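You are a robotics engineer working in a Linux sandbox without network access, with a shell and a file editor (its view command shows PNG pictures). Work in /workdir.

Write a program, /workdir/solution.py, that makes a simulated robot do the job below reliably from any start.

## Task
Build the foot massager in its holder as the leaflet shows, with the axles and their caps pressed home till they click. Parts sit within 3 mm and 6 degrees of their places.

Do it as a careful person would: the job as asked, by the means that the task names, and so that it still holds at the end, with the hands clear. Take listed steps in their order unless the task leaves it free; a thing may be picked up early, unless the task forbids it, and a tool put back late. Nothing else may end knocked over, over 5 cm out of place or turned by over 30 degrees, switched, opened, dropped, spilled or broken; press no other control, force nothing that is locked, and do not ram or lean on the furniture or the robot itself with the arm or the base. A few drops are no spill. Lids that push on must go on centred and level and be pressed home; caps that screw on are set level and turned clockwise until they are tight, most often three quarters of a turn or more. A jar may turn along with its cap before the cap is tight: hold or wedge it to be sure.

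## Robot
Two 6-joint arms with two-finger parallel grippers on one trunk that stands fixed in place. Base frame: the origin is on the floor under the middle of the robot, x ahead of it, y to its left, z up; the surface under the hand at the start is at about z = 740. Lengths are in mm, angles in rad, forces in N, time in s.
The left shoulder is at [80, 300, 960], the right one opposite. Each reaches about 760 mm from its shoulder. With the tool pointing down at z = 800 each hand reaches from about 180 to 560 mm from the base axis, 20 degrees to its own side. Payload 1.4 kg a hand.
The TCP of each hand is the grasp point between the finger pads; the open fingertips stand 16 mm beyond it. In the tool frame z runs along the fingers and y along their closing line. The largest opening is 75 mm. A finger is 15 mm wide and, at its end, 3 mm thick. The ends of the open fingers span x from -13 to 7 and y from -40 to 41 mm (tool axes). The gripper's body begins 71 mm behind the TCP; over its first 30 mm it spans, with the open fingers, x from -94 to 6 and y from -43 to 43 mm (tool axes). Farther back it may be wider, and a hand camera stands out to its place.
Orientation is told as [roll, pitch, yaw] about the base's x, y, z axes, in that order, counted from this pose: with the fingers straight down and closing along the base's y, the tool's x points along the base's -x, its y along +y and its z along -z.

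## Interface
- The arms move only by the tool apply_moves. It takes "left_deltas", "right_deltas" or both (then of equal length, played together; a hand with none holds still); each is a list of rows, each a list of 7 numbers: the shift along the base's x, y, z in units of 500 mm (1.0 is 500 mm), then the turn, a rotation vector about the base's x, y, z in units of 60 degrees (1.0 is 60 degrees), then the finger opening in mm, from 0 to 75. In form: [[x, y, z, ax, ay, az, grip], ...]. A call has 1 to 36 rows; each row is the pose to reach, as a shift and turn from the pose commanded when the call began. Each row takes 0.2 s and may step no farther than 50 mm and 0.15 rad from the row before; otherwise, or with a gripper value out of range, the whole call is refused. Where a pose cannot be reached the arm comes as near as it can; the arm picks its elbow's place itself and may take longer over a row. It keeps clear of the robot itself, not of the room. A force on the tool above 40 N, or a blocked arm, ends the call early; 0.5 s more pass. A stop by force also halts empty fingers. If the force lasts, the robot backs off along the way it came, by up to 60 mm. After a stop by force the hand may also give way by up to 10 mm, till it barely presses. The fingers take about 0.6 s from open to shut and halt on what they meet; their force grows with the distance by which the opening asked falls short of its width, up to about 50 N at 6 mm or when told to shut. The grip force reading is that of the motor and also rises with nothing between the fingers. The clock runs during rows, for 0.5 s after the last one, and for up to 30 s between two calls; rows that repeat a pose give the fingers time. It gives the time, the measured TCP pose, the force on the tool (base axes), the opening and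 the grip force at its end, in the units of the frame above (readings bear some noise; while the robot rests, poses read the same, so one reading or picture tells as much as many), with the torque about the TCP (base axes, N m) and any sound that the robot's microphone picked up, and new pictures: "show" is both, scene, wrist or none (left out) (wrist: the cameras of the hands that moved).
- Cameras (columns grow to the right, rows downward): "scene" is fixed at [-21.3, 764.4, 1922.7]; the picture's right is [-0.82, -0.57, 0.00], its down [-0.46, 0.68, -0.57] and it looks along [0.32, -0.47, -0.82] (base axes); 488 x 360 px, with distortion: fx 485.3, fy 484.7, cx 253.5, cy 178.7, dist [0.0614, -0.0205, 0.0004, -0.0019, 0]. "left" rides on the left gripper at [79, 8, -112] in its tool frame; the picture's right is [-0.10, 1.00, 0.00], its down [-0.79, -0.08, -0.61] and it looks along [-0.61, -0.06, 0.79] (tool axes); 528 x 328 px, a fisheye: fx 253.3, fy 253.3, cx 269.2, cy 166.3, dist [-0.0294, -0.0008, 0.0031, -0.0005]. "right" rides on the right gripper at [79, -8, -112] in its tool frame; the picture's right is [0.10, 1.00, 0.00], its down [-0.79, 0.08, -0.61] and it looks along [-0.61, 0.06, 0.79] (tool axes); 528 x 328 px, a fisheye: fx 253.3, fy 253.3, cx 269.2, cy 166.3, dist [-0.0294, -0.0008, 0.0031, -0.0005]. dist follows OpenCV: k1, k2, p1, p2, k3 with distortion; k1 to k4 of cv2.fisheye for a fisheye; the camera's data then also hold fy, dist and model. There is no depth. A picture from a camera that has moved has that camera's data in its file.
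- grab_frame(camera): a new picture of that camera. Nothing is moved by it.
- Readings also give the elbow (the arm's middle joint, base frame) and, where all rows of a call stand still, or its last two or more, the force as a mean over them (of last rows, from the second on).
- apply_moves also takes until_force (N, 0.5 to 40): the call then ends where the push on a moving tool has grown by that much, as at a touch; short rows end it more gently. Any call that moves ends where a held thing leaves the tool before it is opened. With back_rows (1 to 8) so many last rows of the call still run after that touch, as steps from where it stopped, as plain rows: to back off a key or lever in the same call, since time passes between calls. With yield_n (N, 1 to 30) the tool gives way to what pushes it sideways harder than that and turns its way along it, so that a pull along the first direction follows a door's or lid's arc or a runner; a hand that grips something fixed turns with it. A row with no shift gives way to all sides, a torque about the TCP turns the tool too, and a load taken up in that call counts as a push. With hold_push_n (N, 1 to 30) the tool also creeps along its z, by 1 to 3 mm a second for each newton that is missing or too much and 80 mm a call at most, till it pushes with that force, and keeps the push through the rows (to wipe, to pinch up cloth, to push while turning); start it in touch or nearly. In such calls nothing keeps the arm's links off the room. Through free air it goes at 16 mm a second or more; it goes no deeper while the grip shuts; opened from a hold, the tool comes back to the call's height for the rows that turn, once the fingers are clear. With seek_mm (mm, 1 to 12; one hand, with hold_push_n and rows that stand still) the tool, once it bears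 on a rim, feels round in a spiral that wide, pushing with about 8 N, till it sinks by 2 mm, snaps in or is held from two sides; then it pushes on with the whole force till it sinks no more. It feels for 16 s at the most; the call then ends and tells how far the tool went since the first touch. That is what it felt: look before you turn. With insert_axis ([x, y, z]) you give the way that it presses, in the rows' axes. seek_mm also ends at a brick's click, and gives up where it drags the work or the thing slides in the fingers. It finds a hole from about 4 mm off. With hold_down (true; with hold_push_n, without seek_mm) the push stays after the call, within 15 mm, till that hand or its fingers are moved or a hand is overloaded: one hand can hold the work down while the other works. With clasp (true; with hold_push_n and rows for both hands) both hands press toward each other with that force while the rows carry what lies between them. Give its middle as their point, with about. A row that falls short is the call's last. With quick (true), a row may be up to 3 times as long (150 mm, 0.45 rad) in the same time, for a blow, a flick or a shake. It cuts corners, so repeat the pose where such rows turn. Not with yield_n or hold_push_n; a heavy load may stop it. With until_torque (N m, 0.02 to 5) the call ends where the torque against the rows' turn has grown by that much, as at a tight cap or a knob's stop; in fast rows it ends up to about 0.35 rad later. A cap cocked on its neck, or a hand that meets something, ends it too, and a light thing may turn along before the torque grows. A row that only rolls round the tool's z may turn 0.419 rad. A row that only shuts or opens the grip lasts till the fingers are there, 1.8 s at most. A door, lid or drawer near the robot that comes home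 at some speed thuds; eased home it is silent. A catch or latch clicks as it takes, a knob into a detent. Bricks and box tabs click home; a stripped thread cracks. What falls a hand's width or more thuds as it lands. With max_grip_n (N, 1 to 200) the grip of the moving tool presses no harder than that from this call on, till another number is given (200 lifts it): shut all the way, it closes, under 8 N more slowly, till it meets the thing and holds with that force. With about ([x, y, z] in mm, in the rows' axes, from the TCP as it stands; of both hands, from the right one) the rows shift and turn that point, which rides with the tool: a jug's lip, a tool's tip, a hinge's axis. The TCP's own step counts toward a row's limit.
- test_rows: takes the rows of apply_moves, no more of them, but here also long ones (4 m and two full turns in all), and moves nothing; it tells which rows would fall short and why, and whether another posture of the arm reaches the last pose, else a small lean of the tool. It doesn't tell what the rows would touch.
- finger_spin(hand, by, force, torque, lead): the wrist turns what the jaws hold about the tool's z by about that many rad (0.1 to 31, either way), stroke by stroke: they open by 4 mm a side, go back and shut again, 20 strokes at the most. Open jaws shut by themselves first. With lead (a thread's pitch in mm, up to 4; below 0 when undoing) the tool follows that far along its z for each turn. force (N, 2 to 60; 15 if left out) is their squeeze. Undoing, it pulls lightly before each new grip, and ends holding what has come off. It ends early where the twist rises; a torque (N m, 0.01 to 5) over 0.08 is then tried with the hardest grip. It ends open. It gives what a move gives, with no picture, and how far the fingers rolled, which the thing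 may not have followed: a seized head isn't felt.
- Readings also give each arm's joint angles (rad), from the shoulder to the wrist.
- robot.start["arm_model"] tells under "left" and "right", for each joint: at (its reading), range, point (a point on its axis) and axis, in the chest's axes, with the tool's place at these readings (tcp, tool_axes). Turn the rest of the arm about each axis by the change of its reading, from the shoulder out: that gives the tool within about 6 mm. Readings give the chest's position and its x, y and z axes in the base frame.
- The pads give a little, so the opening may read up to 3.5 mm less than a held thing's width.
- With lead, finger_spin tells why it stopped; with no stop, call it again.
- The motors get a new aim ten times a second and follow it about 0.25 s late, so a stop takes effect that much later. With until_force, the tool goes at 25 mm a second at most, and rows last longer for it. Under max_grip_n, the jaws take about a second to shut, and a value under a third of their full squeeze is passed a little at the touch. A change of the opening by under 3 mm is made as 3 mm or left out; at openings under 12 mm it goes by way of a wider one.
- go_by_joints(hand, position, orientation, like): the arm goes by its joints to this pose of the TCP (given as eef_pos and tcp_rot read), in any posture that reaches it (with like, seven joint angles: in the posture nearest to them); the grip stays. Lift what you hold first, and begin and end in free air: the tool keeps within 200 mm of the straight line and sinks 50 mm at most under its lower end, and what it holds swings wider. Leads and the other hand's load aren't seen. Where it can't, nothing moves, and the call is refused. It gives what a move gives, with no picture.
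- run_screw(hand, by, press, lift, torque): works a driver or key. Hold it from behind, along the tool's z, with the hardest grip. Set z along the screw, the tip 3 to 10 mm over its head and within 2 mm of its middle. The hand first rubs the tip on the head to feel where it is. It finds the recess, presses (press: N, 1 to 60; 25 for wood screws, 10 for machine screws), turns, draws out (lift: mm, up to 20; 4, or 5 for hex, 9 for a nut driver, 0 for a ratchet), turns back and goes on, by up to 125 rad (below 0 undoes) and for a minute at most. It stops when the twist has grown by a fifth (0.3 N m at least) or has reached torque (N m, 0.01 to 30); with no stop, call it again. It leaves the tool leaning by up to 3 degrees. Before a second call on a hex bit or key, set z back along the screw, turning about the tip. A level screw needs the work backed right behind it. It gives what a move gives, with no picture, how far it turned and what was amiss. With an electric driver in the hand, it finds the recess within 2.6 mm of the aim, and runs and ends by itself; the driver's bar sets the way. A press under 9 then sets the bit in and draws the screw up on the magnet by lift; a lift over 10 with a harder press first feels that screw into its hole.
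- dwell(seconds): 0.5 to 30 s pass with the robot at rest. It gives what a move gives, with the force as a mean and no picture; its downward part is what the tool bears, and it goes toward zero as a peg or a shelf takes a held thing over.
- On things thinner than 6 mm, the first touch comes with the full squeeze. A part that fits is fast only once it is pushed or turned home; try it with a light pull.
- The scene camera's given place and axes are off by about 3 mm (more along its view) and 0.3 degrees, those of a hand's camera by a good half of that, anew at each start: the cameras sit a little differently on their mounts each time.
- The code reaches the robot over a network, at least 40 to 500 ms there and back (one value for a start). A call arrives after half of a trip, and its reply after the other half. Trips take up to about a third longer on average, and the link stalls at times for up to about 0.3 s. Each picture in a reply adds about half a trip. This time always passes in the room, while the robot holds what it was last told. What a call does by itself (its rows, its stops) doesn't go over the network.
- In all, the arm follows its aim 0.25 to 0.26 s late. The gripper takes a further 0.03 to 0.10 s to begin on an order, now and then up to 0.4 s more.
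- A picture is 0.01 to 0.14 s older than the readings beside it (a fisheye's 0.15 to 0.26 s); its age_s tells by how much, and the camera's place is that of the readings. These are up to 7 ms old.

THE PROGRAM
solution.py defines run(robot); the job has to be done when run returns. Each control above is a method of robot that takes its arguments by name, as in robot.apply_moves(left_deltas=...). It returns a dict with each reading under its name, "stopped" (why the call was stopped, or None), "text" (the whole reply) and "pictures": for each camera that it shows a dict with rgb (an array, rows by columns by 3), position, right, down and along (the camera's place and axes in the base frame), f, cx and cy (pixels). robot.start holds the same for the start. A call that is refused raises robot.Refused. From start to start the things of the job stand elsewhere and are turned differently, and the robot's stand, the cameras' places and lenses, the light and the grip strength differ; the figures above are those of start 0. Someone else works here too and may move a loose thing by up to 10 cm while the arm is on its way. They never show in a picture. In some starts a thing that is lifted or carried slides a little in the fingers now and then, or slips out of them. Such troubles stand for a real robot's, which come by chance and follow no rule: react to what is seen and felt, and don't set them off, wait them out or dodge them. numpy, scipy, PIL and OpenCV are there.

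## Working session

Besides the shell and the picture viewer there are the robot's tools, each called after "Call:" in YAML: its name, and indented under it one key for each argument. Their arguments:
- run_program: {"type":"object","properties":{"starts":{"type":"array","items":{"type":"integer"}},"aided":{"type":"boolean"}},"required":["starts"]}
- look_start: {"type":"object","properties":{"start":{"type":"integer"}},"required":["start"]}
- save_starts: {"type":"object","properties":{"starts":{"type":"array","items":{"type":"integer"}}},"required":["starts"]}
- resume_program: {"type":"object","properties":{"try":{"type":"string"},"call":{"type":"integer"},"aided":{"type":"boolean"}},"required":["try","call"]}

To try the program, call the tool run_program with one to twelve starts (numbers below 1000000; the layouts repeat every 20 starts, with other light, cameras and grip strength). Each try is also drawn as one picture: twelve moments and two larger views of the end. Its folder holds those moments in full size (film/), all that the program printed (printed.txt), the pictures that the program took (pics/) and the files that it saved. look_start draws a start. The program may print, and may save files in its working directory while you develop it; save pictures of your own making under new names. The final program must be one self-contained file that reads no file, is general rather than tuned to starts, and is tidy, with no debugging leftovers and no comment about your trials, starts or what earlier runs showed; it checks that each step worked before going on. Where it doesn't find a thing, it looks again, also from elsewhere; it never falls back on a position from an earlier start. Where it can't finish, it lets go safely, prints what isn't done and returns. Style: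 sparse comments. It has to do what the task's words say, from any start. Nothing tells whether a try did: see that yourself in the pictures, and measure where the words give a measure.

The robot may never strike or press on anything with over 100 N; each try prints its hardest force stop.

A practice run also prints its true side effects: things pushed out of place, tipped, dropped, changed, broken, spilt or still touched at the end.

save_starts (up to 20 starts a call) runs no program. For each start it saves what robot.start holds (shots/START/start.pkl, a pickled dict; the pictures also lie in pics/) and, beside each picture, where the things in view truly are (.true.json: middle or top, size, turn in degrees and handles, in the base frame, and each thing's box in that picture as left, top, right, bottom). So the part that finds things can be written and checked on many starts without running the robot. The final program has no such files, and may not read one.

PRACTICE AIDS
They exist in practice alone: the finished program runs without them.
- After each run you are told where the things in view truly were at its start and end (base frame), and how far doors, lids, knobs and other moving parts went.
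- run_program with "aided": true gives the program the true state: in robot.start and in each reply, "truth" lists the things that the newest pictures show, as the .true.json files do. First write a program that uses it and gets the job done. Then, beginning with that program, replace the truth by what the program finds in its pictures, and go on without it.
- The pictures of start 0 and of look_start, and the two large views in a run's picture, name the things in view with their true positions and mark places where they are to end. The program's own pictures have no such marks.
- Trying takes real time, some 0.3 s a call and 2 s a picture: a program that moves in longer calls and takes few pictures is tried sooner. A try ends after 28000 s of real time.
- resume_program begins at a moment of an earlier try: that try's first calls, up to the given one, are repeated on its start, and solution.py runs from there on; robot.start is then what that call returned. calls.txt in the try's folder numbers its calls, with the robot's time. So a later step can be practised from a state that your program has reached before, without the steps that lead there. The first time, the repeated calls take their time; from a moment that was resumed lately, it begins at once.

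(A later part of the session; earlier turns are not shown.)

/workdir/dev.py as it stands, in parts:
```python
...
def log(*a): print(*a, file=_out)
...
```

```bash
cd /workdir && grep -v '^  look' runs/017_start0/log.txt | grep -v '^  File\|^    \|^votes' | cut -c1-200 | head -120; python3 - <<'E'
import re
for s in (0,2):
    for l in open(f'runs/017_start{s}/log.txt'):
        if l.startswith('votes'):
            a,b=l.split('] [')
            v=eval('['+b)
            print(a[6:],' '.join('%d'%round(x*100) for x in v[:24]), len(v))
E
ls -la --time-style=full-iso runs/017_start0/log.txt runs/017_start2/log.txt runs/017_start0/o005_scene.jpg runs/017_start2/o005_scene.jpg
```

```text
  MAP #5 22
  MAP #9  +end[334. 452.]
CHECKPOINT 22 clock 46.0 wall 33 cpu 6
PLAN #23 the axle at -14 mm over hole 3 left [ 400.71 -165.79  747.93] [ 0.12 -0.86 -0.5 ] None 0.4
  settle #28 1 1 calls [ 1.2 -4.6  4.9 -0.5 -0.9 -0.3] -> [ 0.3 -1.8  1.3  0.2 -0.4 -0.3]
  width 8.8 in hand [85.57 -2.1  56.22] [-0.87  0.01 -0.5 ]
  settle #47 6 6 calls [-1.1 -3.   0.4 -0.4 -0.6 -0. ] -> [ 0.2  0.2  0.3 -0.1 -0.5  0.6]
  settle #50 1 1 calls [-0.5 -0.5  0.8 -0.2 -0.5  0. ] -> [ 0.4 -0.   0.6 -0.1 -0.7 -0.1]
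  dipped [-0.52  1.19 -3.88] F [-1.6 -0.1  2.5] lag [-1. 30. -0.  5.  2.  0.]
  press 8 [ 1.27  0.92 -5.41] 1.2 F [ 1.  -0.4  5.1] 
  press 12 [ 2.05  1.71 -7.38] 1.4 F [ 2.3 -1.4  7.2] 
  press 16 [  4.85   3.62 -11.28] 2.1 F [ 0.7 -1.1 11.1] 
  press 20 [  5.4    4.3  -13.08] 2.3 F [ 2.  -0.7 14.1] 
  press 24 [  7.25   4.7  -15.32] 2.6 F [ 0.  -1.6 18.9] 
   #57 ['heard: snap']
  press 28 [  9.31   8.24 -20.59] 3.5 F [ 4.  -1.3 20.3] snap
  relaxed [  4.5    2.19 -14.2 ] 2.0 F [ 0.5 -0.4 -0.4] snap
CHECKPOINT 60 clock 108.8 wall 96 cpu 9
PLAN #61 the axle at -14 mm over hole 2 right [ 414.11 -260.79  747.9 ] [ 0.4   0.77 -0.5 ] None 0.3
  settle #67 2 2 calls [ 1.2  0.3  3.2  0.2 -0.9 -0.2] -> [ 0.4 -0.3  0.4  0.3 -0.3 -0.1]
  width 8.8 in hand [87.29  1.07 56.18] [-0.87  0.01 -0.5 ]
  settle #83 2 2 calls [ 2.8  0.6  1.2  0.2 -0.6  0. ] -> [-0.2  0.7  0.1  0.2  0.2 -0.3]
  dipped [-0.65  0.56 -3.08] F [-1.8 -1.8  4. ] lag [-0. 34.  0.  3.  0.  0.]
  press 8 [-2.29  0.55 -4.37] 0.7 F [2.3 0.8 6.9] 
  press 12 [ -7.78   3.2  -12.71] 1.9 F [1.4 0.6 8.7] 
  press 16 [ -8.93   3.97 -14.3 ] 2.3 F [-1.4 -1.3 13.4] 
  press 20 [-10.39   5.18 -16.9 ] 2.6 F [ 0.7  0.6 16.2] 
   #89 ['heard: snap']
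  press 24 [-13.71   8.27 -23.16] 3.5 F [ 1.2  0.7 19.7] snap
  relaxed [ -5.64   2.37 -14.39] 1.7 F [-0.7  1.  -0.8] snap
CHECKPOINT 92 clock 172.6 wall 166 cpu 13
  MAP #93  +mid[309. 243.] -mid[316. 173.]
PLAN #93 the axle at -14 mm over hole 1 right [ 407.11 -212.78  748.01] [ 0.72 -0.48 -0.5 ] None 0.2
  settle #97 0 0 calls [ 0.9  0.3  1.1  0.3 -0.4 -0. ] -> [ 0.9  0.3  1.1  0.3 -0.4 -0. ]
  width 8.8 in hand [73.53  1.75 47.57] [-0.87  0.   -0.49]
  settle #112 3 3 calls [1.3 0.3 1.7 0.3 0.1 0. ] -> [0.4 0.5 1.7 0.4 0.4 0. ]
  settle #114 0 0 calls [0.4 0.8 1.7 0.4 0.3 0. ] -> [0.4 0.8 1.7 0.4 0.3 0. ]
  dipped [-0.12  1.08 -2.31] F [-1.4 -1.3  3.4] lag [-1. 37. -0.  1. -0. -0.]
  press 8 [-2.42  0.2  -4.11] 0.9 F [-0.2  2.2  4.9] 
  press 12 [-5.34  1.49 -9.31] 1.7 F [1.7 0.7 9.3] 
  press 16 [ -7.46   1.94 -10.99] 1.9 F [ 1.4  1.2 11.7] 
  press 20 [ -8.01   4.46 -13.7 ] 2.3 F [ 0.9  1.5 16.4] 
   #120 ['heard: snap']
  press 24 [ -9.55   6.89 -19.9 ] 2.9 F [ 0.3  0.5 18.7] snap
  relaxed [ -3.07   1.6  -12.43] 1.4 F [1.8 0.9 0.2] snap
  seated [-0.42  0.03  0.37] [-0.92 -0.1  56.99] 0.85 0.0
  seated [-0.11  0.28 -1.67] [-1.11  0.39 56.99] 0.36 0.0
  seated [-0.26  0.35  0.5 ] [ 1.15 -1.12 56.98] 0.65 0.0
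CHECKPOINT 127 clock 230.9 wall 238 cpu 17
PLAN #128 the ribbed roller at 0 mm over hole 3 left [503.45 481.22 740.01] [ 0.68 -0.21 -0.71] None 0.5
  settle #133 1 1 calls [ 1.2  1.5  1.9  0.1 -0.5 -1.1] -> [ 1.   1.   0.9  0.4  0.5 -0.1]
  width 35.7 in hand [15.75 -1.13 23.62] [-0.72 -0.01 -0.69]
  settle #150 5 5 calls [-1.1 -1.8  1.6 -0.2  0.  -0. ] -> [-0.3 -0.2  0.6  0.4  0.1  0.4]
  settle #154 2 2 calls [-0.9 -0.1  0.3  0.4  0.1 -0. ] -> [-0.2 -0.5  0.8  0.1 -0.2 -0.3]
  dipped [  0.62  -0.14 -16.86] F [-3.  -0.6  0. ] lag [ 0. 20. -3.  2.  0. -0.]
  threaded [ -0.58  -0.67 -26.5 ] 0.5 F [4.6 1.1 3.1]
   #157 ['heard: thud']
CHECKPOINT 158 clock 282.6 wall 296 cpu 20
PLAN #159 the knobbed roller at 0 mm over hole 2 right [544.62 -24.13 739.93] [ 0.74  0.2  -0.64] None 0.4
  settle #164 1 1 calls [ 1.2  0.5  2.6  0.1 -0.4  0.3] -> [ 0.1  0.3  0.7 -0.1 -0.1  0.4]
  width 36.0 in hand [17.9  -0.64 21.19] [-0.77  0.   -0.64]
  settle #191 13 14 calls [ 1.1  0.3  5.3  0.2 -0.7  0. ] -> [ 0.1  0.1 -0.4  0.2  0.7 -0.5]
  settle #194 1 1 calls [-0.8  0.4  0.3  0.2  0.6  0. ] -> [ 0.4 -0.3  0.   0.  -0.1  0.5]
  dipped [ -0.14   0.36 -18.1 ] F [-1.9 -1.9  0.7] lag [ 0. 22.  1. -2. -0.  0.]
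  threaded [ -1.11   0.26 -34.83] 1.0 F [6.  4.2 0.1]
   #197 ['heard: thud']
CHECKPOINT 198 clock 350.4 wall 375 cpu 23
PLAN #199 the ribbed roller at 0 mm over hole 1 left [546.49 367.62 740.04] [ 0.64  0.02 -0.77] None 0.4
  settle #205 2 2 calls [ 0.6 -0.6  3.3 -0.2 -0.2  1.7] -> [-0.1 -0.6  0.5  0.2  0.   0.1]
  width 36.4 in hand [14.62 -1.07 23.95] [-0.66  0.01 -0.75]
  settle #223 4 4 calls [-0.6 -2.8  3.7 -0.2 -0.4 -0. ] -> [ 0.3  0.3  0.5  0.3 -0.1  0.5]
  settle #227 2 2 calls [ 0.5  0.5  0.8  0.4  0.  -0. ] -> [ 0.3  0.  -0.3  0.2  0.5  0.3]
  dipped [ -0.03  -0.05 -15.87] F [-2.1  0.7  0.3] lag [ 0. 25. -3.  2.  0. -0.]
  threaded [  1.21   1.97 -34.13] 0.9 F [ 5.1 -1.6  1.2]
   #230 ['heard: thud']
  seated [-0.42  0.08  0.69] [-0.01 -0.01 57.  ] 0.78 0.0
  seated [-0.77  0.32  0.16] [-0.31  0.14 57.  ] 0.58 0.0
  seated [ 0.02  0.01 -0.66] [-0.12 -0.06 57.  ] 0.95 0.0
CHECKPOINT 235 clock 414.6 wall 442 cpu 27
PLAN #236 the knobbed roller at 42 mm over hole 3 right [473.09 -51.3  740.05] [-0.1   0.76 -0.64] None 0.4
  settle #241 1 1 calls [ 1.7  0.9  1.8  0.1 -0.6 -0.2] -> [ 0.5 -0.8  0.5 -0.5 -0.4 -0.2]
  width 36.7 in hand [18.44  0.68 19.06] [-0.78  0.02 -0.63]
Traceback (most recent call last):
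Refused: row 2 steps farther than a row can; nothing moved

The above exception was the direct cause of the following exception:

Traceback (most recent call last):
<run_path>.Trouble: a move was refused (row 2 steps farther than a row can; nothing moved)

END wall 478 cpu 30
knobbed roller [434. 102. 764. -66 -66 -63 -55 -54 -61 -62 -77 -76 -71 -67 -63 -68 -62 -61 15
knobbed roller [436. 151. 972. -47 -45 -44 -42 -41 -40 -53 -49 -53 -58 -51 -41 -50 -42 -53 -39 -50 -53 -47 -54 -56 -47 -47 -46 24
knobbed roller [ 249. -187.  740. -43 -30 -26 -23 -46 -46 -37 -38 -34 -35 -38 3 -30 -29 -32 -40 16
knobbed roller [524. 187. 740. -50 -55 -50 -56 -55 -35 -55 -56 -54 -47 -50 -52 -58 -40 -37 -37 -52 -41 -44 19
knobbed roller [562. 267. 740. -47 -52 -53 -57 -58 -49 -58 -57 -58 -47 -48 -46 -56 -58 -56 -56 -47 -56 18
ribbed roller [ 313. -151.  740. 25 23 18 19 13 25 25 24 21 20 19 25 27 21 24 20 24 19 26 19
ribbed roller [403. 321. 740. 27 19 18 21 21 24 24 15 23 14 26 14 23 24 22 9 20 10 20 19
knobbed roller [506. 108. 740. -70 -64 -62 -70 -64 -46 -51 -66 -63 -66 -73 -70 -66 -71 -66 -69 -73 -73 -76 -74 -63 -80 -79 23
ribbed roller [435.  57. 764. 29 17 11 23 14 23 23 22 27 25 24 26 15 13
ribbed roller [434. 149. 764. 18 19 19 19 20 21 21 21 19 9
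ribbed roller [489. 268. 740. 24 19 21 20 16 23 26 21 21 20 26 22 16 22 17 22 29 28 27 12 14 21
ribbed roller [478. 344. 740. 26 17 25 24 19 21 23 23 22 21 22 21 24 14 7 -7 21 15 10 19
end board [331. 452. 740. 18 22 19 21 20 20 21 21 20 21 21 11
middle rail [309. 242. 740. -71 -70 -70 -70 -70 -75 -57 -43 -56 -43 -58 -65 -70 -59 -59 15
end board [230. 380. 740. 13 13 48 13 13 14 2 3 2 13 14 13 12 28 14
middle rail [381.  52. 848. -65 -74 -45 -65 -69 -67 -66 -87 -87 -87 -63 -63 -71 -80 -79 -64 -87 -68 -69 -56 -55 -56 -65 -64 24
ribbed roller [383.  96. 972. 7 8 26 17 -7 8 8 5 -4 -11 2 -7 0 -11 1 4 12 3 7 0 7 -3 7 0 37
knobbed roller [381.  98. 861. -41 -43 -45 -43 -40 -44 -44 -43 -43 -43 -49 -50 -50 -41 -41 -43 16
knobbed roller [381.   6. 806. -67 -64 -64 -66 -74 -64 -64 -73 -63 -64 -65 -65 -64 -67 -64 -63 -63 -64 -64 -66 20
ribbed roller [381.  52. 862. 26 17 20 33 15 -5 24 26 34 -10 -9 19 -9 -7 -4 5 16 6 12 7 20 19 13 7 32
knobbed roller [381.   6. 861. -64 -65 -67 -64 -67 -67 -66 -71 -67 -66 -68 -70 -65 -65 -65 -67 -67 -67 -67 -67 -66 -66 -66 23
knobbed roller [381.  97. 806. -46 -46 -47 -43 -47 -40 -44 -46 -45 -46 -48 -44 -48 -47 -75 -47 -75 -43 -43 -39 -57 -58 -48 23
ribbed roller [381.  52. 806. 28 18 22 32 15 27 23 30 31 22 25 19 27 20 23 19 24 20 15 22 16 24 15 18 24
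knobbed roller [381.  52. 764. -60 -64 -62 -62 -58 -62 -61 -62 -60 9
ribbed roller [381.   7. 764. 24 18 18 9 22 20 25 21 26 26 23 30 34 18 26 24 30 18 32 25 2 21
ribbed roller [380.  98. 764. 33 26 24 11 35 35 36 24 22 25 22 11
ribbed roller [ 281. -349.  740. 20 23 24 20 18 24 23 20 20 18 20 23 22 26 27 27 24 21 20 19 20 19 21 29 29
knobbed roller [ 217. -157.  740. -5 -33 -17 3 -12 -11 -7 -1 -3 -6 3 -74 -7 -73 9 -75 -8 -69 -71 -70 -13 -3 -21 -3 50
-rw-r--r-- 1 agent agent 19892 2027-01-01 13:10:55.552227387 +0000 runs/017_start0/log.txt
-rw-r--r-- 1 agent agent 77269 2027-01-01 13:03:02.703498041 +0000 runs/017_start0/o005_scene.jpg
-rw-r--r-- 1 agent agent 33346 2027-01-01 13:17:20.100245771 +0000 runs/017_start2/log.txt
-rw-r--r-- 1 agent agent 70938 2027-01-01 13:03:03.758684833 +0000 runs/017_start2/o005_scene.jpg
```

```bash
cd /workdir && tail -12 runs/017_start0/moves.txt | cut -c1-150; echo; tail -7 runs/017_start2/moves.txt | cut -c1-150; echo; grep -E '^(17[5-9]|18[0-9]|19[0-1]) ' runs/017_start0/moves.txt | cut -c1-120
```

```text
237 right 19 daim [  778.1   817.4   -74.9  -752.8  -871.1 -1270.9] dq [  777.4   817.    -81.9  -706.8  -867.9 -1257.1] lag [  2.  24. -25. -17. -18.
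239 right 5 daim [ -19.7  117.6   68.7 -155.8   19.5   27. ] dq [ -12.3  117.4   27.  -138.8   -1.3   -0.7] lag [ -6.  24.  18. -33.   2.   5.] F [ 0.
241 right 5 daim [  5.1 -24.1 -24.6  31.6  -4.5  -5.8] dq [ 2.  -0.2 -3.  -3.8 -7.8  0.7] lag [-2.  0. -3.  4.  5. -1.] F [ 1.1  1.2 -0.5] tau [ 0.22 
242 right 1 daim [0. 0. 0. 0. 0. 0.] dq [ 1.6 -0.   0.   0.1  0.   0.3] lag [-4.  0. -3.  4.  5. -1.] F [ 0.2  0.2 -0.2] tau [ 0.12 -0.01  0.08  0.06 
244 right 8 daim [   3.7 -138.1  -49.5  160.8   -5.    -0.5] dq [   2.3 -105.3  -29.5  139.5   -0.8    0.2] lag [ -2. -33. -23.  25.   0.  -1.] F [-1.
245 left 17 daim [-1036.5   -30.2 -1066.4  1787.3   -77.8  -148.9] dq [-1031.5   -50.7 -1032.6  1763.5   -59.1  -130.3] lag [ -9.  21. -35.  33. -18. 
246 right 14 daim [ 448.2    8.  -697.4  135.4  406.   893.8] dq [ 450.3  -51.3 -693.3  188.8  392.8  874.4] lag [ -4.  27. -23. -32.  13.  18.] F [-5
247 left 12 daim [ 270.1 -539.2 1084.2 -914.8 -577.1 1521.7] dq [ 250.8 -505.9 1035.2 -857.3 -575.8 1481.8] lag [ 11. -13.  17. -29. -16.  23.] F [1.6
248 left 1 daim [-11.5  13.5 -17.3  29.4  16.1 -23.3] dq [-2.7  1.1  0.8 -5.   1.6  3.1] lag [ 3. -1. -1.  5. -2. -3.] F [ 1.2 -0.6  1. ] tau [-0.01  
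251 right 5 daim [ -18.5 -104.5  213.  -160.6  -37.4  -45.7] dq [ -15.9  -31.4  164.1 -151.5  -10.6  -13.3] lag [ -6. -46.  26. -37. -17. -19.] F [7.1
252 right 2 daim [  5.5  46.5 -26.2  36.6  17.4  19. ] dq [ 1.   1.1  7.8 -3.4  0.6 -1.6] lag [-1. -1. -8.  3. -1.  2.] F [-3.9 -3.3 -2.4] tau [-0.48 
254 right 5 daim [0. 0. 0. 0. 0. 0.] dq [0. 0. 0. 0. 0. 0.] lag [-1. -2. -8.  3. -1.  2.] F [-3.9 -3.3 -2.4] tau [-0.48 -1.05 -1.66 -1.21  0.18 -0.11]

488 right 3 daim [  16.2  -20.3  123.2 -178.5   -1.6   58.5] dq [  10.   -13.9  122.3 -141.4   -2.7   33.4] lag [  6. -43.  25. -36. -23.  14.] F [5.6
489 right 2 daim [ -5.9  42.9 -25.2  36.   22.7 -13.6] dq [-0.4  1.5  3.3 -3.5  1.3 -0.3] lag [ 0. -2. -3.  3. -1.  0.] F [-2.  -0.4 -0.9] tau [-0.66 
492 right 5 daim [  0.3  -8.6   3.1  -3.    0.8 -15.9] dq [ -5.8   0.3  -5.6   2.6  -0.1 -14.3] lag [  6. -10.   6.  -3.   0.  -2.] F [-3.1 -1.1 -2.5]
493 right 5 daim [ -5.8   7.1  -5.6   2.6 -20.1  -3.2] dq [  1.5  -1.6   0.2   0.2 -11.6  -5.4] lag [-1. -1. -0. -0. -8.  1.] F [1.4 1.5 0.6] tau [ 0.
494 right 5 daim [ 1.5 -2.5  0.2  0.2  8.4  7.7] dq [-0.1 -7.8 -0.9 -0.1  0.3  8.9] lag [ 0.  4.  1.  0. -0. -1.] F [-4.6 -3.1 -2. ] tau [-0.72 -0.68 
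497 right 5 daim [ 0.9  1.2 -0.8  0.6  5.9 -4.9] dq [-1.3 23.7 -2.5 -0.9  5.6 -5.8] lag [  1. -18.   2.   1.   0.  -0.] F [-0.9 -0.6 -0.8] tau [-0.44 
497 right 5 daim [0. 0. 0. 0. 0. 0.] dq [0. 0. 0. 0. 0. 0.] lag [  1. -18.   2.   1.   0.  -0.] F [-0.9 -0.6 -0.8] tau [-0.44 -0.7  -1.14 -0.68  0.07 

175 right 2 daim [  6.9  41.7 -26.3  38.4  -3.6  21.6] dq [ 1.8  1.9  0.7 -0.3  0.3  1.8] lag [-2. -2. -1.  0. -0. -2.] 
178 right 5 daim [ 1.3 -6.8  1.  -4.   0.6 -7.6] dq [-0.8 -2.4  2.  -1.5 -0.3 -4.8] lag [ 1. -7. -2. -2.  0. -4.] F [4. 
179 right 5 daim [-0.8 -0.3  2.  -3.1 -4.2  3.8] dq [ 0.9  1.3 -0.5 -0.1 -1.6  0.1] lag [-1. -9.  1. -5. -2. -0.] F [1.5
180 right 5 daim [ 0.9 -0.4 -0.5  1.   5.1  0.1] dq [ 0.3 -1.  -1.   0.6  1.9  0.3] lag [-0. -8.  1. -5.  1. -0.] F [-0.
181 right 5 daim [ 0.3  0.6 -1.   1.2 -0.9 -2.7] dq [ 0.7 -0.2 -0.4  1.5 -0.3 -0.4] lag [-1. -7.  0. -5.  0. -3.] F [-2.
182 right 5 daim [ 0.7 -0.1 -0.4  0.4  3.6  2.6] dq [-2.   0.1  0.3 -1.8 -0.3  0.2] lag [ 2. -7. -0. -3.  4. -0.] F [ 0.
183 right 5 daim [-2.   1.1  0.3 -1.1 -9.7  0.2] dq [ 3.5  0.1 -0.1 -0.1  0.1 -0.1] lag [-3. -6.  0. -4. -5.  0.] F [-1.
184 right 5 daim [ 3.5 -2.5 -0.1  3.7 16.7 -5.2] dq [-1.4 -1.6 -0.7  1.4  9.5 -1.4] lag [ 1. -7.  1. -1.  2. -4.] F [-2.
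185 right 5 daim [ -1.4   2.2  -0.7  -2.1 -10.5   3.7] dq [ 0.   0.4 -0.4 -1.3 -2.7  0.2] lag [-0. -5.  0. -2. -6. -0.] 
186 right 5 daim [ 0.  -0.3 -0.4  2.2  0.1 -5.4] dq [ 1.2 -2.1  0.7 -0.4 -1.4 -2.3] lag [-1. -4. -1.  0. -5. -3.] F [-0.
187 right 5 daim [ 1.2 -0.8  0.7 -0.4  4.6 -1.7] dq [ 1.5 -2.1 -1.2  1.7 -0.4 -2.2] lag [-2. -2.  1. -2.  0. -3.] F [-1.
188 right 5 daim [ 1.5 -0.  -1.2  1.7  6.9  2.8] dq [ -0.2 -14.1   1.2  -1.6  12.7   0.4] lag [ 0. 12. -1.  2. -5. -0.] 
189 right 5 daim [-0.2  0.5  1.2 -1.6 -3.9  0.4] dq [  0.7  12.2  -0.7   0.1 -15.   -0.2] lag [-1.  0.  1. -0.  6.  0.] 
190 right 5 daim [ 0.7 -0.2 -0.7  0.1  6.4  6.6] dq [ 0.  -0.4  0.7  0.  18.   8.9] lag [-0.  0. -1. -0. -6. -2.] F [-0.
191 right 5 daim [ 0.  -0.4  0.7  0.  -3.5 -4.6] dq [ -0.6  -0.6   0.1  -0.2 -13.5 -13.4] lag [ 1.  1. -0.  0.  4.  7.] 
```

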